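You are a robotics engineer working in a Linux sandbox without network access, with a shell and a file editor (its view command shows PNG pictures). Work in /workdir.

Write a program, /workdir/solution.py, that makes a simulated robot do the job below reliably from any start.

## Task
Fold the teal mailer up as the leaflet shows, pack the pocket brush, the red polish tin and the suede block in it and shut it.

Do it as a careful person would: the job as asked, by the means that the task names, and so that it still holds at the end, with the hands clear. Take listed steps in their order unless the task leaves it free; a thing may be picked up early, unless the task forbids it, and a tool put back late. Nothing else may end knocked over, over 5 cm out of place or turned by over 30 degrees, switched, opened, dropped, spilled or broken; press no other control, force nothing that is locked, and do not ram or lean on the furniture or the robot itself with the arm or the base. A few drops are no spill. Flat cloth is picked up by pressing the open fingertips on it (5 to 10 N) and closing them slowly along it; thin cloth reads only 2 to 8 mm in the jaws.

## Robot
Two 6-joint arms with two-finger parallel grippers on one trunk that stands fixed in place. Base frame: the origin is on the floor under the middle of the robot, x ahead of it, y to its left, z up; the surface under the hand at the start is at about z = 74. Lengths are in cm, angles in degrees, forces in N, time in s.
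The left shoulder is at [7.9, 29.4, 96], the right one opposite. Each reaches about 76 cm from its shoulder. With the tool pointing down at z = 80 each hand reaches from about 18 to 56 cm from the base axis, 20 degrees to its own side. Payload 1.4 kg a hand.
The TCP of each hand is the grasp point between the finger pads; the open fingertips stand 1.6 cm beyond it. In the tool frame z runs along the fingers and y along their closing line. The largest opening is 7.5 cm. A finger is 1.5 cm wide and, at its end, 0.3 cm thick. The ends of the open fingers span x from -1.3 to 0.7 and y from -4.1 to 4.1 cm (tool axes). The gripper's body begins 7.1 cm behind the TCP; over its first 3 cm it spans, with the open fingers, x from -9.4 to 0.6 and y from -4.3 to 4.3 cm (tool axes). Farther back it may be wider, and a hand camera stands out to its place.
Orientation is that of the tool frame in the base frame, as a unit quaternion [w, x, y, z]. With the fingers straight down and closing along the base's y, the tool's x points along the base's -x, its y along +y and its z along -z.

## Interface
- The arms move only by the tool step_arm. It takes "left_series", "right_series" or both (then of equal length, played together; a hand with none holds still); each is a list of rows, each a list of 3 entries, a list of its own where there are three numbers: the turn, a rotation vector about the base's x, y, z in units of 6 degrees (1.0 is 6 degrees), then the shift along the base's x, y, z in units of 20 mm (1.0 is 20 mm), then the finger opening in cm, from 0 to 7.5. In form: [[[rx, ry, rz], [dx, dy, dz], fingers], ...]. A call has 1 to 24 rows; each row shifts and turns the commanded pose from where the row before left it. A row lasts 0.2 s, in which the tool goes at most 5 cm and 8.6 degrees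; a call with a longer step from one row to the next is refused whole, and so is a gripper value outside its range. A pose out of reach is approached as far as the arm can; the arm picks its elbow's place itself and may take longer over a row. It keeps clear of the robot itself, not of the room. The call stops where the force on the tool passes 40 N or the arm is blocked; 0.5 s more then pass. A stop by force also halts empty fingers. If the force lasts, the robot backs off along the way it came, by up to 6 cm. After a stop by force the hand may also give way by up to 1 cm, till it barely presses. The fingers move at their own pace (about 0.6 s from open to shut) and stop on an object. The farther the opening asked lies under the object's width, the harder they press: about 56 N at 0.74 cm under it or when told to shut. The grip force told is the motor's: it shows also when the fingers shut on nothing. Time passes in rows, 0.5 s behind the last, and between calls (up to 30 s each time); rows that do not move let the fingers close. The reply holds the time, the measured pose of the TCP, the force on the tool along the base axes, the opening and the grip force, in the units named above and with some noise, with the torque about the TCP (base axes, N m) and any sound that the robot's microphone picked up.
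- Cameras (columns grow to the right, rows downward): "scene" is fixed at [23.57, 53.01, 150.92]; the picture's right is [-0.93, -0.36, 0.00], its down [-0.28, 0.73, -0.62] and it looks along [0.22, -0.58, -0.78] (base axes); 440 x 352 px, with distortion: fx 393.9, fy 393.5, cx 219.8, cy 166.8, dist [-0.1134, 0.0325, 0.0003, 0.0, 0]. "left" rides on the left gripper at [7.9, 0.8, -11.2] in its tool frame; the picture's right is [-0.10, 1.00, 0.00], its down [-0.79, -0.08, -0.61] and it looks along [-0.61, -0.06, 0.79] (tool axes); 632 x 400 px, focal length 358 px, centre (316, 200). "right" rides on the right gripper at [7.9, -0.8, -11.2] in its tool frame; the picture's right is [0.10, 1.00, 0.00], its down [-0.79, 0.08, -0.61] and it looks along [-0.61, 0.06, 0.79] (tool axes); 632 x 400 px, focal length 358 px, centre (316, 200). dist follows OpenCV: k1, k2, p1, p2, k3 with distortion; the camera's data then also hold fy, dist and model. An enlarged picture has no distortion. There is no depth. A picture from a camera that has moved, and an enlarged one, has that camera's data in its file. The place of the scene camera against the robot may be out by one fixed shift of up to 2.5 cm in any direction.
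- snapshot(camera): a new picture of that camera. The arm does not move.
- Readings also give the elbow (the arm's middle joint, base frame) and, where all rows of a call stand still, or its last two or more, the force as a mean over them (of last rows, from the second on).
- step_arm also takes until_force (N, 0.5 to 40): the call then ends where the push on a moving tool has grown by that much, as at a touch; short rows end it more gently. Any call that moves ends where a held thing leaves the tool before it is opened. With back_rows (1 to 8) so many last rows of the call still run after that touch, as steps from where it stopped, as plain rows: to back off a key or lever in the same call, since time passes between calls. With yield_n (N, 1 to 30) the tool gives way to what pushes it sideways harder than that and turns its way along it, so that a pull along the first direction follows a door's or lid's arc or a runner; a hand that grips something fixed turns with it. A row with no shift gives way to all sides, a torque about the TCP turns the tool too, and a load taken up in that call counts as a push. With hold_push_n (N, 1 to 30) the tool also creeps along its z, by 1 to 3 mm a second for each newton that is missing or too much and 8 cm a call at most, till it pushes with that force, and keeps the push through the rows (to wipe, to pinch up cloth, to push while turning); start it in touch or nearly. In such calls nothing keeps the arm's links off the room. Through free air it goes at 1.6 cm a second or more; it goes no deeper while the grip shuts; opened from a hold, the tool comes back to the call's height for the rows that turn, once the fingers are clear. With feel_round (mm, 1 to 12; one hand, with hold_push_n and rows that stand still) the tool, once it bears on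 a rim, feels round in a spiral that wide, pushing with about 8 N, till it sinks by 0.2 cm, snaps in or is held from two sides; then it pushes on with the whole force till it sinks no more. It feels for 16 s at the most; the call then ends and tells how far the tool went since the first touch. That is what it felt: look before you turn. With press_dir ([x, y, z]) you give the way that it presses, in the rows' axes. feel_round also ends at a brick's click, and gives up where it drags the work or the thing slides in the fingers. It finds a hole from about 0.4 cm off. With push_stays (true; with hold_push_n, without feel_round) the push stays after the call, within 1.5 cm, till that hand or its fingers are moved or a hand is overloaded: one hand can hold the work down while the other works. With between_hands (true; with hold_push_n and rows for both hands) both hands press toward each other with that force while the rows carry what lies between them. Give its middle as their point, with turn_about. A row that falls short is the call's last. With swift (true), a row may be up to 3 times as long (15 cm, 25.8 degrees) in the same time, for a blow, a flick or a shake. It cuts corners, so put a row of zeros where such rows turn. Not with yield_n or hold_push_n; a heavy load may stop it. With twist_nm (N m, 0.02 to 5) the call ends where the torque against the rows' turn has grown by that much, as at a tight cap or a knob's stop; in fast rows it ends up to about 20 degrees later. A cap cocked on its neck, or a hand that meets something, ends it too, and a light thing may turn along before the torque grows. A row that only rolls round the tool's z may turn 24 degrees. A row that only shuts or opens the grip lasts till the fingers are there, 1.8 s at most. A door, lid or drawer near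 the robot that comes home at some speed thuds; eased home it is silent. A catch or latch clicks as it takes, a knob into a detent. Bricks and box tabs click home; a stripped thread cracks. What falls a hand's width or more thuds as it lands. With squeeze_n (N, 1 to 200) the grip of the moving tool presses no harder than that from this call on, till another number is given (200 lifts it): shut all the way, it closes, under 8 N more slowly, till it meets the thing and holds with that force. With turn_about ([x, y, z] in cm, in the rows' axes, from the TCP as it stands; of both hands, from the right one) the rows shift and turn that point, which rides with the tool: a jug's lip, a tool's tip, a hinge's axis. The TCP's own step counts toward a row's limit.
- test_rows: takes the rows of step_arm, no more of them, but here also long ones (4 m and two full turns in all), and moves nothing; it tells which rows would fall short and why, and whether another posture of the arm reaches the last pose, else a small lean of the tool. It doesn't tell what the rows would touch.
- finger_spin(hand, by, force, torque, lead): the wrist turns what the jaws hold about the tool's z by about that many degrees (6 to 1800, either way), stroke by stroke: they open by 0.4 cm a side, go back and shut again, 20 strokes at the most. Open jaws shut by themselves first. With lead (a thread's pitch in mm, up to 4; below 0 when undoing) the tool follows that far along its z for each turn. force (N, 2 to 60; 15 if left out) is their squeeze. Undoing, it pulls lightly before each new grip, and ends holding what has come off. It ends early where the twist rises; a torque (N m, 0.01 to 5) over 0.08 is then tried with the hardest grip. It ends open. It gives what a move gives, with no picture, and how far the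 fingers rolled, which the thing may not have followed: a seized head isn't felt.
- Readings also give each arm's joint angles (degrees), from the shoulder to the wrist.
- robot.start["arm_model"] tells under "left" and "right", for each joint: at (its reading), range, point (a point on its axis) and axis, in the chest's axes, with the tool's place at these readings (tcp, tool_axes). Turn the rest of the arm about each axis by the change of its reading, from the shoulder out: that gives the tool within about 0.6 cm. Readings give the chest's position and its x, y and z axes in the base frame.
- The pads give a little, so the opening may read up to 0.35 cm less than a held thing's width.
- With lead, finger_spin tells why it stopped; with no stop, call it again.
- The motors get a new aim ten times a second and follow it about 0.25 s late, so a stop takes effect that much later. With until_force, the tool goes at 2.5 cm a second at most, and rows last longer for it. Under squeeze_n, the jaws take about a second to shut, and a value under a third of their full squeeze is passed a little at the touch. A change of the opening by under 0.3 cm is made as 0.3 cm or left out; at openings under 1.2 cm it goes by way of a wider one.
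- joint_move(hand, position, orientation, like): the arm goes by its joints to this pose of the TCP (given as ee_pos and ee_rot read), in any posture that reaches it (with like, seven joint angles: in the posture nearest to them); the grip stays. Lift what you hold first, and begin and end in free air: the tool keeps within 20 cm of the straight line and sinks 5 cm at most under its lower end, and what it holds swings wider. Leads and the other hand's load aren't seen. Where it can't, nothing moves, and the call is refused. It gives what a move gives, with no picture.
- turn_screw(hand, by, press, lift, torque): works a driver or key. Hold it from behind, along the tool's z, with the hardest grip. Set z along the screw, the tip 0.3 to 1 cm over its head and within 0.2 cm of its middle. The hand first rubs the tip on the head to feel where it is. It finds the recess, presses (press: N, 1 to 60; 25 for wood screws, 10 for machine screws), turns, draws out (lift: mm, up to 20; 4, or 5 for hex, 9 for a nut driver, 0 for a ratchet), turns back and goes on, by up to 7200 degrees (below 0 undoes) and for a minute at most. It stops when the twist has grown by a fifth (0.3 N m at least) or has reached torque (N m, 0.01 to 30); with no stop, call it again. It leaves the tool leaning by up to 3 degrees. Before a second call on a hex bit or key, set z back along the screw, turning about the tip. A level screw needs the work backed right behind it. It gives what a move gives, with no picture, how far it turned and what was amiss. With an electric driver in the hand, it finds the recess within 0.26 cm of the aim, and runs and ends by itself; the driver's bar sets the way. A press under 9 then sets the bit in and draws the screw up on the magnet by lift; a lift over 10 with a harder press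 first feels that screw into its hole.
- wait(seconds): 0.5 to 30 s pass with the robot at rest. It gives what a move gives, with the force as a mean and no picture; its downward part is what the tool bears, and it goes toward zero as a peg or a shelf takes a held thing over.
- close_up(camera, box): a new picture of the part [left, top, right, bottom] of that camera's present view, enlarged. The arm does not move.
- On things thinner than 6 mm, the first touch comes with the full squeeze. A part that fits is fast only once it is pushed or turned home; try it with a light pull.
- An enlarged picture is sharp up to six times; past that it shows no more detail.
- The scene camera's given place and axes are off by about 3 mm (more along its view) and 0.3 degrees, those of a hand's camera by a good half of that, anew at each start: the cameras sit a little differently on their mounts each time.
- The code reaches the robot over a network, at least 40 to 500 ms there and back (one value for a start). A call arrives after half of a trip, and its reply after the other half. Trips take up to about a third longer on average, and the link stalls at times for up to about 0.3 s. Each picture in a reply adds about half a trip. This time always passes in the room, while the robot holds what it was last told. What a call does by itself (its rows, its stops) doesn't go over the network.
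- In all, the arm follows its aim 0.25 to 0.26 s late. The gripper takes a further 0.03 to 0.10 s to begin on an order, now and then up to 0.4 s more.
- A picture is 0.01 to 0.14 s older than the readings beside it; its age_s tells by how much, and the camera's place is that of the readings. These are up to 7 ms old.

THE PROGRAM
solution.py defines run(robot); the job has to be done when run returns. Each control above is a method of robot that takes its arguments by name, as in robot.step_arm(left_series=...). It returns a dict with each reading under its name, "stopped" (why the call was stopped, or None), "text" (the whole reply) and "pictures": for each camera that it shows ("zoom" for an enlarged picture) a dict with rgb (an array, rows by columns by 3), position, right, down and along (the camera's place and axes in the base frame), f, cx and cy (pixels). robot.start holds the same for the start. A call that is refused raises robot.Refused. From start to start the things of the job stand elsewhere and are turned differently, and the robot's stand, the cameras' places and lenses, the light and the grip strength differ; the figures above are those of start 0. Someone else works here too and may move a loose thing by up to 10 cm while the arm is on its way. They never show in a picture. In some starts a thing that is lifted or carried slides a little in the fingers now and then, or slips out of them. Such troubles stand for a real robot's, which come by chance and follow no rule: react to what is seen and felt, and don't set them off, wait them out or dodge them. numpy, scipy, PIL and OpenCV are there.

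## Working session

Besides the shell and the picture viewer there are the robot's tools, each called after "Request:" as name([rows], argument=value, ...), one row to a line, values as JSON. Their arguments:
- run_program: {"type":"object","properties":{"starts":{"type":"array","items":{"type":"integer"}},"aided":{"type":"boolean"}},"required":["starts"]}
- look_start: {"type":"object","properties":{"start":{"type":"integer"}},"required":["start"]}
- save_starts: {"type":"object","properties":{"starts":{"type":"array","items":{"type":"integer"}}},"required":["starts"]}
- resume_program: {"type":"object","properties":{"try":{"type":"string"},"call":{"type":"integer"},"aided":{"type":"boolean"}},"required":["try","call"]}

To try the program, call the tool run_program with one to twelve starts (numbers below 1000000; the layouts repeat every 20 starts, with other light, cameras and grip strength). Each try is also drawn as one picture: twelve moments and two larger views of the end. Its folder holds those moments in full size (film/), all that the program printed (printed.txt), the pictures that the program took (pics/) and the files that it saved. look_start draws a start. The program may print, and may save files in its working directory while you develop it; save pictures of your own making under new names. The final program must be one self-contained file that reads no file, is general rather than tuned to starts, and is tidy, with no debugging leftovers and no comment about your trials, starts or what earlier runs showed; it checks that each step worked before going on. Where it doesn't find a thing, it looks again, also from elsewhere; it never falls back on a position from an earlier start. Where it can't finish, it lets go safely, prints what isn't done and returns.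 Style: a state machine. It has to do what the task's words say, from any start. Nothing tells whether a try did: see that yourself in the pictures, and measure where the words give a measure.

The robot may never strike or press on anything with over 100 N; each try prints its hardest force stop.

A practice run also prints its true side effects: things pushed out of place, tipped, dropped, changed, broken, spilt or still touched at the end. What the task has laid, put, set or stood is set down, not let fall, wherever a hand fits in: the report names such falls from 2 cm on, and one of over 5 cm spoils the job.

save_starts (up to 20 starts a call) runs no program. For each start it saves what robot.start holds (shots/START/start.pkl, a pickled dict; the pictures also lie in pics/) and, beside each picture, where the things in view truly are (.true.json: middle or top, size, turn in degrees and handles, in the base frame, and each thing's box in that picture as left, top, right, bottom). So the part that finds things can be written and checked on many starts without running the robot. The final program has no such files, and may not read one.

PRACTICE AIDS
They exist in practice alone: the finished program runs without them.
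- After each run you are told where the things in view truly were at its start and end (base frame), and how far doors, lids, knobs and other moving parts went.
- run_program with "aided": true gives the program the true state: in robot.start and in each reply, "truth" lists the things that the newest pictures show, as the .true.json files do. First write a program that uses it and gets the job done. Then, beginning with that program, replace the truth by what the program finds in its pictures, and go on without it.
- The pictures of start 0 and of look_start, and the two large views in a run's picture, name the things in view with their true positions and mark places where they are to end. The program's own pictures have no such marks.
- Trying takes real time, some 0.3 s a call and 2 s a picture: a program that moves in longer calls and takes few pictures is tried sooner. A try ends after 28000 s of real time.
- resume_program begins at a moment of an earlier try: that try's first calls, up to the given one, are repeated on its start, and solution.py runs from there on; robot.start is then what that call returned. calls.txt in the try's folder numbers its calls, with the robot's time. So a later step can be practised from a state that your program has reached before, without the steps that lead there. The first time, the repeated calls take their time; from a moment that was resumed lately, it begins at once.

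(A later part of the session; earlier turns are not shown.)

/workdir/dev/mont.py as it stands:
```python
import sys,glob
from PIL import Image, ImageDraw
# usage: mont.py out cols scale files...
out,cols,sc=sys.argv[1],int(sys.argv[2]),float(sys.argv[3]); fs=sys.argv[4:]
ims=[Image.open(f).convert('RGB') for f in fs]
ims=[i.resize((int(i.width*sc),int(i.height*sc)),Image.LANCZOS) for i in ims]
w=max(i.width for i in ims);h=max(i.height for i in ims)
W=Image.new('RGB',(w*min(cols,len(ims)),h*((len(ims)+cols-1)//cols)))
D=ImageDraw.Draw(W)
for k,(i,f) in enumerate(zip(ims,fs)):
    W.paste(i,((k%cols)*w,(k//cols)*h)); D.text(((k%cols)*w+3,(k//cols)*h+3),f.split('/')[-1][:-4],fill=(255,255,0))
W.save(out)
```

```bash
cd /workdir && cat dev/src/a_base.py dev/src/b_mailer.py dev/src/c_room.py
```

```text
"""Folds the teal mailer, packs brush, tin and block in it and shuts it.

Lengths are in cm and angles in degrees. A pose is (place, rotation matrix); a hand's place is the
point between its fingertips. The mailer's frame stands in the middle of its floor, with x toward
the lid and z up.
"""
import cv2
import numpy as np
from scipy.ndimage import map_coordinates
from scipy.optimize import least_squares
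from scipy.spatial.distance import cdist
from scipy.spatial.transform import Rotation

TABLE = 74.0
LEFT, RIGHT = 1, -1
SIDE_NAME = {LEFT: 'left', RIGHT: 'right'}
X, Y, Z = np.eye(3)


class Setback(Exception):
    """A step did not work."""


# ---------------------------------------------------------------- geometry

def sin(angle):
    return np.sin(np.radians(angle))


def cos(angle):
    return np.cos(np.radians(angle))


def bearing(vector):
    return np.degrees(np.arctan2(vector[1], vector[0]))


def wrapped(angle):
    return (angle + 180) % 360 - 180


def unit(vector):
    return np.asarray(vector, float) / np.linalg.norm(vector)


def turn(vector):
    """Rotation matrix of a rotation vector."""
    return cv2.Rodrigues(np.radians(np.asarray(vector, float)))[0]


def turn_between(start, end):
    """Rotation vector that takes one orientation to another."""
    return Rotation.from_matrix(end @ start.T).as_rotvec(degrees=True)


def pointing(fingers, camera):
    """Orientation of a hand whose fingers point one way and whose camera stands out the other."""
    z = unit(fingers)
    x = unit(camera - z * (z @ camera))
    return np.column_stack([x, np.cross(z, x), z])


# ---------------------------------------------------------------- arms

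FINGERTIP = np.array([0, 0, 1.6])
WRIST_TO_TCP = np.array([4.4, 0, 16.64])
FLANGE = np.array([[0, 0, 1], [0, 1, 0], [-1, 0, 0]], float)
JOINT_LOW = np.array([-148, -88, 2, -88, 2, -118.0])
JOINT_HIGH = np.array([173, 118, 175, 88, 178, 118.0])
JOINT_PLAY = np.array([0.27, 0.85, 0.47, 0.35, 0.42, 0.41])
JOINT_STIFFNESS = np.radians([80, 80, 80, 12, 11, 10]) * 100  # N cm a degree
OPEN = 7.5
NO_PUSH = np.zeros(3)


def shoulder(side):
    return np.array([6.0, 30.0 * side, 96.0])


def arm_chain(side, q):
    """Elbow, forearm's end, wrist, TCP and tool orientation at these joint angles."""
    R = turn(-side * q[0] * Z)
    place = shoulder(side) + R @ [2, 0, 0]
    R = R @ turn(q[1] * Y)
    elbow = place + R @ [0, 0, 26.4]
    R = R @ turn((q[2] - 90) * Y)
    forearm = elbow + R @ [24.5, 0, 6]
    R = R @ turn(q[3] * Y)
    wrist = forearm + R @ [7.4, 0, 0]
    R = R @ turn(side * (q[4] - 90) * Z) @ turn(-side * q[5] * X) @ FLANGE
    return elbow, forearm, wrist, wrist + R @ WRIST_TO_TCP, R


def arm_joints(side, tcp, R):
    """Joint angles that give this pose of the TCP, or None where it is out of reach."""
    wrist = tcp - R @ WRIST_TO_TCP - shoulder(side)
    swing = bearing(wrist)
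    M = turn(-swing * Z) @ R @ FLANGE.T
    yaw = np.degrees(np.arcsin(np.clip(M[1, 0], -1, 1)))
    pitch = (bearing([M[0, 0], -M[2, 0]]) + 90) % 360 - 90
    roll = bearing(((turn(pitch * Y) @ turn(yaw * Z)).T @ M)[1:, 1])
    out, up = np.hypot(*wrist[:2]) - 2 - 7.4 * cos(pitch), wrist[2] + 7.4 * sin(pitch)
    upper, lower = 26.4, np.hypot(24.5, 6)
    stretch = (out ** 2 + up ** 2 - upper ** 2 - lower ** 2) / (2 * upper * lower)
    if abs(stretch) > 1:
        return None
    bend = np.degrees(np.arccos(stretch))
    lift = bearing([up, out]) - bearing([upper + lower * cos(bend), lower * sin(bend)])
    elbow = bend + bearing([24.5, 6])
    return np.array([-side * swing, lift, elbow, pitch - lift - elbow + 90, 90 + side * yaw, -side * roll])


class Hand:
    """One arm: what it reads, what it was told, and by how much its readings are off."""

    def __init__(self, side, reply):
        self.side, self.name = side, SIDE_NAME[side]
        self.errors = np.zeros(15)  # joint zeros, shoulder's shift and turn, camera's turn
        self.camera_shift = np.zeros(3)
        self.finger = 0.0  # where on the closing line pushes act
        self.read(reply)
        self.rest()
        self.opening = min(self.gap, OPEN)

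    def read(self, reply):
        rotation = Rotation.from_quat(np.roll(reply[f'{self.name}_ee_rot'], -1)).as_matrix()
        self.reading = np.array(reply[f'{self.name}_ee_pos'], float), rotation
        self.q = arm_joints(self.side, *self.reading)
        if self.q is None:
            self.q = np.delete(reply[f'{self.name}_joint angles'], 2)
        self.gap = float(reply[f'{self.name}_finger_gap'])
        self.force = np.array(reply[f'{self.name}_contact_force'], float)

    def rest(self):
        """Takes the arm's present place as its aim."""
        self.aim, self.told, self.play, self.push = self.q.copy(), self.reading, np.zeros(6), NO_PUSH

    def pose_at(self, q, errors=None):
        errors = self.errors if errors is None else errors
        *_, tcp, R = arm_chain(self.side, q + errors[:6])
        lean, root = turn(errors[9:12]), shoulder(self.side)
        return root + errors[6:9] + lean @ (tcp + R @ FINGERTIP - root), lean @ R

    def joints_for(self, place, R, margin=1.0):
        """Readings at which the fingertips truly have this pose, or None."""
        back, root = turn(-self.errors[9:12]), shoulder(self.side)
        q = arm_joints(self.side, root + back @ (place - R @ FINGERTIP - root - self.errors[6:9]), back @ R)
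        if q is None:
            return None
        q -= self.errors[:6]
        return q if np.all(q > JOINT_LOW + margin) and np.all(q < JOINT_HIGH - margin) else None

    @property
    def pose(self):
        return self.pose_at(self.q)

    @property
    def goal(self):
        return self.pose_at(self.aim)

    def levers(self, q, finger=0.0):
        """How far a fingertip moves for a radian of each joint; finger is its place on the closing line."""
        def tip(angles):
            place, R = self.pose_at(angles)
            return place + finger * R[:, 1]
        return np.array([tip(q + 0.01 * step) - tip(q) for step in np.eye(6)]) / np.radians(0.01)

    @property
    def felt(self):
        """The force that the fingertip exerts, from how far the joints lag behind what they were told."""
        told = arm_joints(self.side, *self.told)
        lag = (self.aim if told is None else told) - self.q
        levers = self.levers(self.q, self.finger) / (JOINT_STIFFNESS * JOINT_PLAY)[:, None]
        return np.linalg.lstsq(levers, lag / JOINT_PLAY, rcond=None)[0]

    def order(self, q, push):
        """The pose to ask for so that the arm gets to q, led by as much as its joints stick and give."""
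        give = self.levers(q, self.finger) @ push / JOINT_STIFFNESS if push.any() else 0
        return arm_chain(self.side, q + self.play + give)[3:]

    def row(self, q, opening, push):
        """The row of step_arm for these joint angles; what is too long for one row is left for the next."""
        self.play = np.clip(self.play + 8 * (q - self.aim), -JOINT_PLAY, JOINT_PLAY)
        tcp, R = self.order(q, push)
        shift, twist = tcp - self.told[0], turn_between(self.told[1], R)
        share = 1 / max(1, np.linalg.norm(shift) / 4.9, np.linalg.norm(twist) / 8.4)
        self.told = self.told[0] + shift * share, turn(twist * share) @ self.told[1]
        self.aim, self.opening, self.push = q, opening, push
        return [list(twist * share / 6), list(shift * share / 2), float(opening)]

    def line(self, stops, pace, swivel=6.0):
        """(joints, opening, push) for each row of a straight way through the stops."""
        (place, R), opening, push, way = self.goal, self.opening, self.push, []
        for stop in stops:
            end, end_R, opening, end_push = (old if new is None else new
                                             for old, new in zip((place, R, opening, push), stop))
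            twist = turn_between(R, end_R)
            count = max(np.linalg.norm(end - place) / pace, np.linalg.norm(twist) / swivel)
            count = max(1, int(np.ceil(max(count, np.linalg.norm(end_push - push) / 3) - 0.05)))
            for share in np.arange(1, count + 1) / count:
                q = self.joints_for(place + (end - place) * share, turn(twist * share) @ R)
                if q is None:
                    raise Setback(f'the {self.name} hand does not reach {np.round(end)}')
                way.append((q, opening, push + (end_push - push) * share))
            place, R, push = end, end_R, end_push
        return way

    def swing(self, stops):
        """Like line, but by the joints: for long ways through free air."""
        q, opening, way = self.aim, self.opening, []
        for place, R, end_opening, _ in stops:
            end = self.joints_for(place, R)
            if end is None:
                raise Setback(f'the {self.name} hand does not reach {np.round(place)}')
            opening = opening if end_opening is None else end_opening
            poses = [self.pose_at(q + (end - q) * share) for share in np.linspace(0, 1, 9)]
            count = 8 * max(max(np.linalg.norm(b[0] - a[0]) / 3.2, np.linalg.norm(turn_between(a[1], b[1])) / 6.4)
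                            for a, b in zip(poses, poses[1:]))
            count = max(1, int(np.ceil(count)))
            way += [(q + (end - q) * share, opening, NO_PUSH) for share in np.arange(1, count + 1) / count]
            q = end
        return way

    def stay(self, rows, opening=None):
        return [(self.aim, self.opening if opening is None else opening, self.push)] * rows


class Body:
    """Both arms."""

    def __init__(self, robot):
        self.robot = robot
        self.hands = {side: Hand(side, robot.start) for side in (LEFT, RIGHT)}

    def play(self, ways, **options):
        """Plays the ways of one or both hands. Returns why the robot stopped short, or None."""
        length = max(map(len, ways.values()))
        for first in range(0, length, 24):
            series = {f'{hand.name}_series': [hand.row(*way[min(i, len(way) - 1)])
                                              for i in range(first, min(first + 24, length))]
                      for hand, way in ways.items()}
            reply = self.robot.step_arm(**series, **options)
            for hand in self.hands.values():
                hand.read(reply)
            stopped = reply['stopped'] or next((reply[key] for key in reply if 'out of reach' in key), None)
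            if stopped:
                for hand in ways:
                    hand.rest()
                return stopped
        return None



# ---------------------------------------------------------------- the mailer's shape

CARD = 0.16


def mirrored(points):
    return points + [(x, -y) for x, y in points[::-1]]


def part(side, name):
    return f'{SIDE_NAME[side]} {name}'


def build_panels():
    """name -> (parent, point on the crease, direction from the crease outward, outline) on the flat blank."""
    notch = [(-10.01 + 1.05 * cos(angle), 1.05 * sin(angle)) for angle in (15, 45, 70, 90)]
    corner = [(22.0 + 2.1 * sin(angle), 4.72 + 2.1 * cos(angle)) for angle in (0, 22, 45, 68, 90)]
    ear = [(5.1, 7.84), (5.1, 11.85), (5.5, 12.22), (8.3, 12.22), (9.75, 9.75), (9.85, 7.84)]
    wing = [(10.25, 7.25), (10.3, 7.8), (10.55, 8.5), (11.37, 9.6), (12.68, 10.69), (14.15, 11.62),
            (17.45, 11.62), (18.95, 7.25)]
    panels = {
        'floor': (None, None, None, mirrored([(-4.85, 8.08), (4.85, 8.08)])),
        'front': ('floor', -4.85 * X, -X, mirrored(notch + [(-10.01, 7.84), (-4.85, 7.84)])),
        'back': ('floor', 4.85 * X, X, mirrored([(4.85, 7.84), (10.04, 7.84)])),
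        'lid': ('back', 10.04 * X, X, mirrored([(10.04, 7.25), (19.43, 7.25)])),
        'tuck': ('lid', 19.43 * X, X, mirrored([(19.43, 6.82)] + corner)),
    }
    for side in (LEFT, RIGHT):
        for name, parent, y, outline in (
                ('outer', 'floor', 8.08, [(-4.9, 8.08), (-4.9, 13.28), (4.9, 13.28), (4.9, 8.08)]),
                ('top', part(side, 'outer'), 13.28, [(-4.62, 13.28), (-4.6, 13.77), (4.6, 13.77), (4.62, 13.28)]),
                ('inner', part(side, 'top'), 13.77, [(-4.6, 13.77), (-4.32, 18.76), (4.32, 18.76), (4.6, 13.77)]),
                ('front ear', 'front', 7.84, [(-x, y) for x, y in ear]),
                ('back ear', 'back', 7.84, ear),
                ('wing', 'lid', 7.25, wing)):
            panels[part(side, name)] = parent, side * y * Y, side * Y, [(x, side * y) for x, y in outline]
    return panels


PANELS = build_panels()
CREASES = list(PANELS)[1:]


def panel_frames(folds):
    """name -> (R, shift) that carry a point of the flat blank to its folded place in the mailer's frame."""
    frames = {'floor': (np.eye(3), CARD / 2 * Z)}
    for name in CREASES:
        parent, crease, outward, _ = PANELS[name]
        R, shift = frames[parent]
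        own = turn(np.array([outward[1], -outward[0], 0]) * folds.get(name, 0.0))
        frames[name] = R @ own, shift + R @ (crease - own @ crease)
    return frames


def outline_samples(spacing):
    """Panel index, place and outward direction of points along every panel's outline."""
    samples = []
    for index, (*_, outline) in enumerate(PANELS.values()):
        corners = np.array([(x, y, 0) for x, y in outline])
        following = np.roll(corners, -1, axis=0)
        normal = unit(np.cross(corners, following).sum(axis=0))
        for start, end in zip(corners, following):
            count = round(np.linalg.norm(end - start) / spacing)
            samples += [(index, start + (end - start) * (i + 0.5) / count, unit(np.cross(end - start, normal)))
                        for i in range(count)]
    return [np.array(column) for column in zip(*samples)]


def face_samples(spacing):
    """Panel index and place of points all over the panels."""
    samples = [(index, (x, y, 0)) for index, (*_, outline) in enumerate(PANELS.values())
               for x in np.arange(-10, 25, spacing) for y in np.arange(-20, 20, spacing)
               if cv2.pointPolygonTest(np.float32(outline), (x, y), False) > 0]
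    return [np.concatenate(pair) for pair in zip(zip(*samples), outline_samples(spacing))]


CARD_PANEL, CARD_PLACE = face_samples(1.25)


def folded(panel, place, folds):
    """Where points of the flat blank lie in the mailer's frame when it is folded so."""
    R, shift = (np.array(column) for column in zip(*panel_frames(folds).values()))
    return np.einsum('nij,nj->ni', R[panel], place) + shift[panel]


def raised_card(states):
    """Points of the card that stand off the table in any of these states of folding."""
    points = np.vstack([folded(CARD_PANEL, CARD_PLACE, folds) for folds in states])
    return points[points[:, 2] > 0.6]


# ---------------------------------------------------------------- room between things

STAND_FRONT, STAND_TOP = 17.0, 88.0
# Balls (x, y, z, radius) in the tool frame that fill the gripper with its camera, and one finger.
GRIPPER_BALLS = np.array([(x, y, -8.5, 2.2) for x in (-7.5, -4.4, -1.3) for y in (-2.5, 0, 2.5)] + [
    (-4.4, 0, -12, 3.1), (-4.4, 0, -15.5, 3.3), (9.0, 0, -12.2, 2.4), (5, 0, -12.6, 1.6), (1, 0, -13, 1.6)])
FINGER_BALLS = np.array([(0, 0.2, 1.0, 0.5), (-0.3, 0.3, -0.2, 0.7), (-1.8, 0.3, -0.6, 0.6), (-0.5, 0.5, -1.8, 0.9),
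                         (-3.0, 0.5, -2.0, 0.8), (-0.6, 0.7, -3.5, 1.1), (-4.3, 0.7, -3.5, 1.0),
                         (-0.8, 1.0, -5.3, 1.4), (-4.0, 1.0, -5.3, 1.4), (-7.3, 1.0, -5.9, 1.2)])


def hand_balls(place, R, opening):
    fingers = FINGER_BALLS + [0, opening / 2, 0, 0]
    balls = np.vstack([GRIPPER_BALLS, fingers, fingers * [1, -1, 1, 1]])
    return np.column_stack([place + (balls[:, :3] - FINGERTIP) @ R.T, balls[:, 3]])


def arm_balls(hand, q, opening):
    q_true = q + hand.errors[:6]
    elbow, forearm, wrist, *_ = arm_chain(hand.side, q_true)
    R = turn(-hand.side * q_true[0] * Z) @ turn((q_true[1] + q_true[2] - 90) * Y)
    motor = R @ turn(q_true[3] * Y) @ Z
    links = [(*(wrist + out * motor), 3.7) for out in (0, 3.5, 6.5)]
    links += [(*((wrist + forearm) / 2 + 2 * motor), 4.0), (*elbow, 5.0)]
    links += [(*(forearm - back * R @ X), 4.0) for back in (0, 5, 10, 15, 20)]
    return np.vstack([hand_balls(*hand.pose_at(q), opening), links])


def room_between(balls, others):
    """Least distance between two sets of balls; the others may be bare points."""
    if not len(others):
        return np.inf
    distances = cdist(balls[:, :3], others[:, :3]) - balls[:, 3:]
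    return (distances - others[:, 3] if others.shape[1] > 3 else distances).min()


def room_to_stand(balls):
    beyond = np.maximum(balls[:, [0, 2]] - [STAND_FRONT, STAND_TOP], 0)
    return (np.linalg.norm(beyond, axis=1) - balls[:, 3]).min()


def room_to_table(balls):
    """Of the gripper's body and camera."""
    body = balls[:len(GRIPPER_BALLS)]
    return (body[:, 2] - body[:, 3]).min() - TABLE


def joint_room(q):
    """How far, in degrees, the arm is from a joint's end or from being stretched out."""
    return min((q - JOINT_LOW).min(), (JOINT_HIGH - q).min(), q[2] - 24)
```

```bash
cd /workdir && cat dev/src/x_harness.py dev/b.sh dev/v.sh dev/dry.py; ls dev runs | head -120
```

```text
import time, pickle, itertools
np.set_printoptions(precision=1,suppress=True,linewidth=170)
LOG=open('log.txt','w')
def log(*a): print(*a,file=LOG); LOG.flush()
def short(n): return ''.join(w[0] for w in n[12:].split()).upper()
CAL={0:{1:[0.44,0.11,0.39,-0.84,2.27,2.14,-0.24,-0.14,0.09,0.24,-0.41,-0.11,0.24,-0.05,-0.11,0.1,0.04,-0.01],-1:[0.01,0.16,1.02,1.3,-0.03,-0.48,0.96,-0.12,-0.09,-0.22,-0.69,0.,-0.5,-0.04,0.31,-0.07,-0.18,-0.11]},
9:{1:[1.14,0.38,-0.19,-3.57,3.73,-2.97,-1.53,-0.22,0.27,0.23,-0.63,-0.29,0.02,-0.06,0.25,0.09,-0.05,0.04],-1:[-0.03,0.14,0.2,3.68,0.87,3.11,1.42,-0.06,-0.3,0.07,-0.4,-0.01,-0.23,-0.11,0.32,-0.04,-0.22,-0.05]},
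14:{1:[-0.02,-0.35,0.53,-1.19,0.27,1.32,-0.39,0.01,0.01,0.16,-0.1,0.01,0.13,0.01,-0.03,0.16,-0.11,-0.01],-1:[0.11,-0.3,0.56,2.39,0.18,0.77,1.15,-0.05,-0.15,-0.26,-0.04,0.03,-0.16,-0.1,0.21,0.09,-0.13,0.03]}}
class Spy:
    def __init__(s,robot):
        s.robot=robot; s.start=robot.start; s.Refused=robot.Refused; s.T={}; s.n=0; s.upd(robot.start)
    def upd(s,r):
        for t in r.get('truth',[]): s.T[t['name']]=t
        s.now={t['name'] for t in r.get('truth',[])}; s.r=r
        odd=[k for k in r if not k.startswith(('left_','right_','chest','time','truth','text','pictures','stopped','left joints','right joints','arm_model'))]
        odd=[k for k in odd if 'so far' not in k]
        if odd and 'pictures' in r and not r['pictures']: log('NOTE',s.n,{k:r[k] for k in odd})
        if r.get('stopped'): log('STOP',s.n,r['stopped'])
    def __getattr__(s,k):
        def f(**kw):
            r=getattr(s.robot,k)(**kw); s.n+=1; s.upd(r); return r
        return f
def proj(c,P):
    d=np.atleast_2d(P)-c['position']; z=d@c['along']; x=d@c['right']/z; y=d@c['down']/z
    if c.get('dist') is not None:
        r=x*x+y*y; k=1+c['dist'][0]*r+c['dist'][1]*r*r; x,y=x*k,y*k
    return np.c_[c['cx']+c['f']*x,c['cy']+c.get('fy',c['f'])*y]
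V=lambda *a: np.array(a,float)
TOLD={}; DRY=[False]; LAB=[None]
class Lab:
    def __init__(s,robot,start=9):
        LAB[0]=s; s.folds={}; s.touch=(); s.worst={}; s.spy=Spy(robot); s.body=Body(s.spy); s.L,s.R=s.body.hands[1],s.body.hands[-1]; s.H=s.body.hands
        for k,h in s.H.items(): e=np.array(CAL[start][k]); h.errors=np.r_[e[:12],e[15:]]; h.camera_shift=e[12:15]
        for k,h in s.H.items():
            if RESUMED: t=RESUMED[k]; h.told=(np.array(t[0]),np.array(t[1])); h.play=np.array(t[2]); h.aim=np.array(t[3]); h.opening=t[4]; h.push=np.array(t[5]); h.finger=t[6]
        if DRY[0]: s.o=V(41,-4.5,74); s.M=turn(-22*Z); return
        s.sc=s.spy.snapshot(camera='scene')['pictures']['scene']; s.find()
    def find(s):
        if DRY[0]: return
        m=s.spy.T['teal mailer']; s.o=np.r_[m['centre'][:2],74.]; s.M=turn((m['yaw']+90)*Z)
    def W(s,p,R=None,g=None,F=None): return (None if p is None else s.o+s.M@np.array(p,float),None if R is None else s.M@R,g,None if F is None else s.M@np.array(F,float))
    def go(s,h,*stops,pace=2.,**kw): return s.body.play({h:h.line([s.W(*t) for t in stops],pace)},**kw)
    def truth(s,n): return s.spy.T['teal mailer '+n]['now']
    def fly(s,h,stop): return travel(s,h,*s.W(*stop)[:3])
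    def at(s,h): p,R=h.pose; return s.M.T@(p-s.o),s.M.T@R
    def tip(s,h): p,R=s.at(h); return p+h.finger*R[:,1]
    def state(s):
        T=s.spy.T; m=T.get('teal mailer'); o=''
        if m: o='M %s y%.0f t%s '%(s.M.T@(m['centre']-s.o),wrapped(m['yaw']+90-bearing(s.M[:,0])),m['tilt'])
        return o+' '.join('%s=%.0f'%(short(n),t['now']) for n,t in sorted(T.items()) if 'now' in t and n in s.spy.now and abs(t['now'])>1.5)
    def show(s,tag,*hs):
        if DRY[0]: log('%-14s'%tag,' '.join('%s %.1f'%e for e in s.worst.items())); s.worst={}; return
        o='%d %s'%(s.spy.n+RES0,tag)
        for h in hs: o+=' |%s e%s F%s g%.1f'%(h.name[0],(h.pose[0]-h.goal[0])@s.M,np.round(h.felt@s.M),h.gap)
        log(o.replace('  ',' ').replace('. ',' '),'|',s.state().replace('  ',' '))
    def zoom(s,p=(0,0,2),w=16):
        if DRY[0]: return
        P=s.o+s.M@p; u=proj(s.sc,P)[0]; w=max(37,w*s.sc['f']/np.linalg.norm(P-s.sc['position']))
        u=np.clip(u,[w,w*.8],[440-w,352-w*.8])
        s.spy.close_up(camera='scene',box=[int(u[0]-w),int(u[1]-w*.8),int(u[0]+w),int(u[1]+w*.8)])
    def snap(s,c): return None if DRY[0] else s.spy.snapshot(camera=c)['pictures'][c]
    def card(s,folds=None,skip=()):
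        P=folded(CARD_PANEL,CARD_PLACE,s.folds if folds is None else folds); keep=(P[:,2]>.6)&~np.isin(CARD_PANEL,[list(PANELS).index(n) for n in skip])
        return s.o+P[keep]@s.M.T
_play=Body.play
def play(self,ways,**kw):
    if not DRY[0]:
        r=_play(self,ways,**kw)
        TOLD[LAB[0].spy.n+RES0]={k:[np.asarray(v).tolist() for v in (*h.told,h.play,h.aim,h.opening,h.push,h.finger)] for k,h in self.hands.items()}; pickle.dump(TOLD,open('told.pkl','wb'))
        if r and 'meet' in r: raise Setback(r)
        return r
    A=LAB[0]; n=max(map(len,ways.values())); card=A.card(skip=A.touch)
    for i in range(n):
        S={h:arm_balls(h,*(ways[h][min(i,len(ways[h])-1)][:2] if h in ways else (h.aim,h.opening))) for h in self.hands.values()}
        c={'hands':room_between(*S.values())}
        for h in ways:
            q,g,F=ways[h][min(i,len(ways[h])-1)]; h.row(q,g,F); h.q=q; h.gap=g
            c.update(stand=room_to_stand(S[h]),table=room_to_table(S[h]),card=room_between(S[h],card),joint=joint_room(q),lead=-np.linalg.norm(h.order(q,F)[0]-h.order(q,0*Z)[0]))
        for k,v in c.items(): A.worst[k]=min(v,A.worst.get(k,99))
Body.play=play
def lean(a,b,cam): return pointing(-V(np.tan(np.radians(a)),np.tan(np.radians(b)),1),V(*cam))
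def park(A,*hs):
    for h in hs: travel(A,h,V(32,34*h.side,94),pointing(-Z,-X),None)
def travel(A,h,place,R,g):
    o=A.H[-h.side]; other=arm_balls(o,o.aim,o.opening); card=A.card(); p0,R0=h.goal; best=None
    shifts=[None]+[u*Z+w*h.side*Y for u,w in ((6,0),(0,9),(7,9),(14,0),(14,12))]
    for a,b in sorted(itertools.product(range(len(shifts)),repeat=2),key=sum):
        try: way=h.swing([(p+shifts[i],T,g,None) for p,T,i in ((p0,R0,a),(place,R,b)) if i]+[(place,R,g,None)])
        except Setback:
            if a==b==0: raise
            continue
        c=[]
        for q,op,_ in way:
            B=arm_balls(h,q,op); c.append(min(room_between(B,other)-1,room_between(B,card),room_to_stand(B),(B[:,2]-B[:,3]).min()-TABLE))
        cost=(np.maximum(0,2.5-np.array(c))**2).sum()+.02*len(way)
        if best is None or cost<best[0]: best=cost,way
        if min(c)>=min(2.5,c[-1]): break
    return A.body.play({h:best[1]})
def search(A,h,spots,keys,states,press=16,against=V(0,0,0),g=0,top=4):
    w=A.H[-h.side]; qs=[w.joints_for(*A.W(p,T)[:2]) for p,T,g_ in keys]
    assert all(q is not None for q in qs),qs
    work=np.vstack([arm_balls(w,q,k[2]) for q,k in zip(qs,keys)]); card=A.o+raised_card(states)@A.M.T; out=[]
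    for sp in spots:
      for a,b in itertools.product(range(-45,46,15),repeat=2):
        for ro in range(0,360,30):
            T=lean(a,b,(cos(ro),sin(ro),0)); q=h.joints_for(*A.W(sp,T)[:2])
            if g and abs(T[2,1])>.03: continue
            if q is None or joint_room(q)<12 or h.joints_for(*A.W(sp-9*T[:,2],T)[:2]) is None: continue
            lead=np.linalg.norm(arm_chain(h.side,q+h.levers(q)@(against-press*Z)/JOINT_STIFFNESS)[3]-arm_chain(h.side,q)[3])
            if lead>11: continue
            B=arm_balls(h,q,g)
            c=(room_between(B,work)-1.5,room_to_stand(B),room_to_table(B),room_between(B,card)+1)
            out.append((min(min(c),4)+.01*sum(np.minimum(c,6))-.01*np.hypot(a,b),sp,a,b,ro,np.array(c),round(lead,1)))
    for b in sorted(out,key=lambda e:-e[0])[:top]: log('   ',h.name,b[1:])
def low(T,g=0): return abs(T[2,0])*.6+abs(T[2,1])*(g/2+.25)
def hold(A,h,sp,T,press=16,against=V(0,0,0),g=0):
    sp=V(*sp)+(CARD+low(T,g))*Z; h.finger=0
    A.fly(h,(sp-10*T[:,2],T,g)); A.go(h,(sp+.5*Z,)); A.go(h,(sp,None,None,-press*Z),(None,None,None,against-press*Z),pace=.5); A.show('hold',h)
def unhold(A,h,back=10):
    p,R=h.goal; A.body.play({h:h.line([(None,None,None,0*Z),(p+1*Z,None,None,None),(p+Z-back*R[:,2],None,None,None)],2)})
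def drag(A,h,goal,head,press=10):
    T=pointing(V(0,0,-1),V(0,h.side,0)); sp=V(0,10.7*h.side,0); h.finger=0
    A.fly(h,(sp+10*Z,T,7.5)); A.go(h,(sp+.4*Z,)); A.go(h,(sp,None,None,[0,0,-press]),pace=.3)
    p,R=h.goal; tw=wrapped(head-bearing(A.M[:,0])); tw+=np.clip(tw,-3.5,3.5); d=np.r_[goal,74]+turn(head*Z)@sp-(A.o+A.M@sp)
    F=-press*Z+.4*press*unit(d)
    A.body.play({h:h.line([(None,None,None,F),(p+d,turn(tw*Z)@R,None,F),(None,None,None,-press*Z)],.8,4)})
    if DRY[0]: A.o=np.r_[goal,74.]; A.M=turn(head*Z)
    unhold(A,h); A.find(); A.show('dragged to %s %.0f'%(A.o[:2],bearing(A.M[:,0])))
def safely(f):
    def run(robot):
        try: f(robot)
        except Exception:
            import traceback; log(traceback.format_exc()[-700:])
    return run
#!/bin/bash
cd /workdir; (cat dev/src/[a-w]_*.py; python3 - $RES <<'P'
import sys,glob,pickle
a=sys.argv[1:]; print('RESUMED=%r; RES0=%s'%((pickle.load(open(glob.glob('runs/%s_*/told.pkl'%a[0])[0],'rb'))[int(a[1])],a[1]) if a else (None,0)))
P
cat dev/src/x_harness.py dev/skills.py dev/sk2.py dev/$1.py; echo "run=safely(run)") > solution.py; python3 -c "import ast;ast.parse(open('solution.py').read())"
#!/bin/bash
# v.sh cols scale : log + montage of last run
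cd /workdir; R=$(ls -d runs/* | tail -1); cut -c1-${W:-230} $R/log.txt; P=$(ls $R/pics/*.png | grep -v /000_); [ -n "$P" ] && python3 dev/mont.py view/a.png ${1:-3} ${2:-1} $P; true
import pickle,sys,os
os.chdir('/tmp'); g={}
exec(compile(open('/workdir/solution.py').read(),'solution.py','exec'),g); g['DRY'][0]=True; g['LOG']=sys.stdout
class R: start=pickle.load(open('/workdir/shots/9/start.pkl','rb')); Refused=Exception
g['run'](R)
dev:
b.sh
base0.py
base1.py
blank.py
cal1.py
cal2.py
cal3.py
cal4.py
calfit.pkl
dry.py
e1.py
e2.py
e3.py
e4.py
fric.py
fric2.py
fric3.py
k.py
kin.py
kin0.py
model.py
mont.py
mount.py
off.py
overlay.py
reach.py
search.py
shape.py
sk2.py
sk3.py
skills.py
src
stiff.py
stiff2.py
stiff3.py
tips.py
top.py
v.sh
x1.py
x10.py
x11.py
x12.py
x2.py
x2b.py
x3.py
x4.py
x5.py
x6.py
x7.py
x8.py
x9.py

runs:
002_start8
003_start3
004_start14
005_start8
006_start14
007_start9
008_start9
009_start9
010_start9
011_start9
012_start0
012_start14
012_start9
013_start9
014_start9
015_start9
016_start9
017_start9
018_start9
019_start9
020_start9
021_start9
022_start9
023_start9
024_start9
025_start9
026_start9
027_start9
028_start9
029_start9
030_start9
031_start9
032_start9
033_start9
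034_start0
034_start14
034_start9
035_start9
036_start9
037_start9
038_start9
039_start9
040_start9
041_start9
042_start9
043_start9
044_start9
045_start9
046_start9
047_start9
048_start9
049_start9
```

Request:
resume_program(try="048_start9", call=65, aided=true)

```text
start 9: the program ran to its end; ended at 247 s after 50 calls; force stops 0; side effects: none; picture: runs/050_start9/film.png
truly, at the start (base frame, cm): teal mailer middle [41.1, -4.5, 74.1], turned -112.0 degrees; pocket brush middle [53.4, 19.4, 75.0], turned -10.0 degrees; teal mailer inside top [41.5, -4.6, 74.2], turned -112.0 degrees; red polish tin middle [65.1, -39.6, 74.9], turned 12.0 degrees; suede block middle [43.8, -28.6, 74.9], turned 52.0 degrees; teal mailer front wall middle [34.3, -1.7, 74.1], turned to 0.0 degrees (shut 90.0, open 0.0); teal mailer right inner wall middle [34.9, -19.5, 74.1], turned to -0.0 degrees (shut 90.0, open 0.0); teal mailer left front ear middle [38.2, 7.5, 74.1], turned to -0.0 degrees (shut 90.0, open 0.0); teal mailer right wall top middle [36.0, -17.0, 74.1], turned to -0.0 degrees (shut 90.0, open 0.0); teal mailer right outer wall middle [37.0, -14.4, 74.1], turned to -0.0 degrees (shut 90.0, open 0.0); teal mailer right front ear middle [30.6, -10.9, 74.1], turned to -0.0 degrees (shut 90.0, open 0.0); teal mailer right back ear middle [44.1, -16.4, 74.1], turned to 0.0 degrees (shut 90.0, open 0.0); teal mailer left outer wall middle [45.2, 5.4, 74.1], turned to -0.0 degrees (shut 90.0, open 0.0); teal mailer left wall top middle [46.3, 8.0, 74.1], turned to -0.0 degrees (shut 90.0, open 0.0); teal mailer right lid wing middle [51.4, -18.6, 74.1], turned to 0.0 degrees (shut 90.0, open 0.0); teal mailer left inner wall middle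 [47.3, 10.6, 74.1], turned to -0.0 degrees (shut 90.0, open 0.0)
truly, at the end (base frame, cm): teal mailer middle [37.3, 0.2, 74.1], turned -90.0 degrees; pocket brush middle [53.4, 19.4, 75.0], turned -10.0 degrees; teal mailer inside top [37.7, 0.2, 74.2], turned -90.0 degrees; red polish tin middle [65.1, -39.6, 74.9], turned 12.0 degrees; suede block middle [43.8, -28.6, 74.9], turned 52.0 degrees; teal mailer left inner wall middle [37.2, 16.5, 74.1], turned to -0.0 degrees (shut 90.0, open 0.0); teal mailer right wall top middle [37.3, -11.2, 78.4], turned to 20.1 degrees (shut 90.0, open 0.0); teal mailer right inner wall middle [37.3, -9.3, 80.2], turned to 70.7 degrees (shut 90.0, open 0.0); teal mailer left wall top middle [37.2, 13.8, 74.1], turned to -0.0 degrees (shut 90.0, open 0.0); teal mailer left front ear middle [31.3, 10.1, 76.2], turned to -1.1 degrees (shut 90.0, open 0.0); teal mailer right front ear middle [33.0, -8.4, 77.1], turned to 66.9 degrees (shut 90.0, open 0.0); teal mailer left lid wing middle [47.3, 9.4, 82.7], turned to 0.1 degrees (shut 90.0, open 0.0); teal mailer right outer wall middle [37.3, -9.5, 76.1], turned to 50.9 degrees (shut 90.0, open 0.0); teal mailer left outer wall middle [37.3, 10.9, 74.1], turned to 0.1 degrees (shut 90.0, open 0.0); teal mailer right lid wing middle [47.4, -8.9, 82.7], turned to 0.1 degrees (shut 90.0, open 0.0); teal mailer left back ear middle [43.4, 10.2, 76.2], turned to -0.1 degrees (shut 90.0, open 0.0)
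truly, parts that move: teal mailer front wall turns from 90 (shut) to 0 (open) degrees: 0 at the start, 0 to 139.1 on the way, 62.4 at the end; teal mailer right inner wall turns from 90 (shut) to 0 (open) degrees: -0 at the start, -0 to 123.1 on the way, 70.7 at the end; teal mailer left front ear turns from 90 (shut) to 0 (open) degrees: -0 at the start, -2.4 to 0.1 on the way, -1.1 at the end; teal mailer right wall top turns from 90 (shut) to 0 (open) degrees: -0 at the start, -0.6 to 44.5 on the way, 20.1 at the end; teal mailer right outer wall turns from 90 (shut) to 0 (open) degrees: -0 at the start, -0.1 to 97.3 on the way, 50.9 at the end; teal mailer right front ear turns from 90 (shut) to 0 (open) degrees: -0 at the start, -2.4 to 124.2 on the way, 66.9 at the end; teal mailer right back ear turns from 90 (shut) to 0 (open) degrees: 0 at the start, -0.1 to 119.3 on the way, 64.8 at the end; teal mailer left outer wall turns from 90 (shut) to 0 (open) degrees: -0 at the start, -0 to 0.5 on the way, 0.1 at the end
```

```bash
cd /workdir && dev/v.sh 2 .8
```

```text
70 claw d5.30 5.07 | M [ 0. -0.1 0.1] y0 t0 BW=62 FW=71
71  11 g5.03 | M [ 0. -0.1 0.1] y0 t0 BW=62 FW=71 RIW=12
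72  23 g5.00 | M [ 0. -0.1 0.1] y0 t0 BW=62 FW=71 RIW=23 RWT=3
73  35 g4.70 | M [ 0. -0.1 0.1] y0 t0 BW=62 FW=71 RIW=38
74 let go | M [ 0. -0.1 0.1] y0 t0 BW=62 FW=71 RIW=14
77 hold |l e[-0.4 0.6 -0.2] F[ 0 -1 -19.] g0.0 | M [0. 0. 0.1] y0 t0 BW=62 FW=71 RIW=14
80 45 k1.00 lag-0.0 |r e[ 0.1 -0  0.1] F[ 1 3 -1.] g0.0 | M [0. 0. 0.1] y0 t0 BW=62 FW=72 RFE=48 RIW=14
81 90 k0.98 lag-0.0 |r e[-0.3 0 -0.1] F[ 1 3 -1.] g0.0 | M [0. 0. 0.1] y0 t0 BW=62 FW=72 RFE=83 RIW=14
82 125 k0.97 lag-0.3 |r e[-0.4 0.1 -0.2] F[ 0 1 -1.] g0.0 | M [0. 0. 0.1] y0 t0 BW=62 FW=64 RFE=124 RIW=14
83 free | M [0. 0. 0.1] y0 t0 BW=62 FW=63 RFE=63 RIW=14
86 45 k1.00 lag-0.2 |r e[-0.3 0.1 -0 ] F[ 0 1 -0.] g0.0 | M [0. 0. 0.1] y0 t0 BW=64 FW=63 RBE=48 RFE=63 RIW=14
87 90 k0.84 lag-0.0 |r e[-0.2 0  0 ] F[ 1 2 -1.] g0.0 | M [0. 0. 0.1] y0 t0 BW=64 FW=63 RBE=85 RFE=63 RIW=14
88 125 k0.80 lag-0.1 |r e[-0.1 0.2 -0 ] F[1 1 0.] g0.0 | M [0. 0. 0.1] y0 t0 BW=56 FW=63 RBE=119 RFE=63 RIW=14
89 free | M [0. 0. 0.1] y0 t0 BW=56 FW=63 RBE=60 RIW=14
93 under |r e[ 0.3 -0  0.2] F[ 1 2 -1.] g0.0 | M [0. 0. 0.1] y0 t0 BW=56 FW=63 RBE=60 RFE=63 RIW=14
94 lifted |r e[-0.1 0.5 0.5] F[0 1 1.] g0.0 | M [0. 0. 0.1] y0 t0 BW=56 FW=63 RBE=60 RFE=63 RIW=27 ROW=9 RWT=8
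95 wedged |r e[-0.1 0.5 0.5] F[0 2 1.] g0.0 | M [0. 0. 0.1] y0 t0 BW=56 FW=63 RBE=60 RFE=63 RIW=24 ROW=19 RWT=7
96 40 k1.00 lag-0.2 |r e[-0.1 0.3 0.1] F[-0 0 0.] g0.0 | M [0. 0. 0.1] y0 t0 BW=56 FW=63 RBE=60 RFE=63 RIW=22 ROW=38 RWT=6
97 70 k0.85 lag-0.3 |r e[-0.1 0.3 0.2] F[0 0 0.] g0.0 | M [0. 0. 0.1] y0 t0 BW=56 FW=62 RBE=75 RFE=77 RIW=22 ROW=67 RWT=6
98 100 k0.55 lag-0.0 |r e[-0.2 0 -0.1] F[-0 2 -1.] g0.0 | M [0. 0. 0.1] y0 t0 BW=56 FW=62 RBE=96 RFE=98 RIW=22 ROW=94 RWT=6
99 jaws |r e[-0.1 0.2 -0.2] F[ 0 0 -1.] g7.5 | M [0. 0. 0.1] y0 t0 BW=56 FW=62 RBE=77 RFE=79 RIW=20 ROW=70 RWT=4
100 (5.8, 8.2) |r e[ 0  0.6 -0.1] F[-0 1 -0.] g7.5 | M [0. 0. 0.1] y0 t0 BW=56 FW=63 RBE=100 RFE=103 RIW=30 ROW=96 RWT=11
101 (4.3, 6.2) |r e[ 0  0.2 -0.1] F[ 1 1 -3.] g7.5 | M [0. 0. 0.1] y0 t0 BW=56 FW=63 RBE=102 RFE=105 RIW=53 ROW=97 RWT=27
102 (4.5, 4) |r e[0.1 0.1 0.3] F[ 2 2 -9.] g7.4 | M [0. 0. 0.1] y0 t0 BW=55 FW=62 RBE=99 RFE=102 RIW=91 ROW=96 RWT=22
103 (5.1, 2.4) |r e[0.1 0.4 0.1] F[ 0 -1 -5.] g7.5 | M [0. 0. 0.1] y0 t0 BW=55 FW=62 RBE=89 RFE=89 RIW=114 ROW=89 RWT=23
105 gap 5 |r e[ 0.2 1.2 -0.1] F[ 0 -2 -1.] g5.2 | M [0. 0. 0.1] y0 t0 BW=56 FW=62 RBE=88 RFE=89 RIW=114 ROW=89 RWT=25
106 gap 3 |r e[ 0.1 1.4 -0 ] F[-0 -2 -1.] g3.1 | M [ 0. -0.1 0.1] y0 t0 BW=56 FW=62 RBE=89 RFE=89 RIW=117 ROW=89 RWT=27
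107 gap 1.5 |r e[ 0.1 0.9 -0.1] F[ 0 -1 -3.] g2.1 | M [ 0. -0.1 0.1] y0 t0 BW=57 FW=62 RBE=89 RFE=89 RIW=122 ROW=90 RWT=34
108 gap 0 |r e[ 0.1 0.4 -0.1] F[ 0 -0 -4.] g1.4 | M [ 0. -0.1 0.1] y0 t0 BW=58 FW=62 RBE=90 RFE=90 RIW=123 ROW=90 RWT=43
110 open |r e[0.2 0.6 0 ] F[ 1 -0 -3.] g3.0 | M [ 0. -0.1 0.1] y0 t0 BW=59 FW=62 RBE=89 RFE=89 RIW=112 ROW=89 RWT=38
111 free | M [ 0. -0.1 0.1] y0 t0 BW=59 FW=62 RBE=65 RFE=67 RIW=71 ROW=51 RWT=20
```

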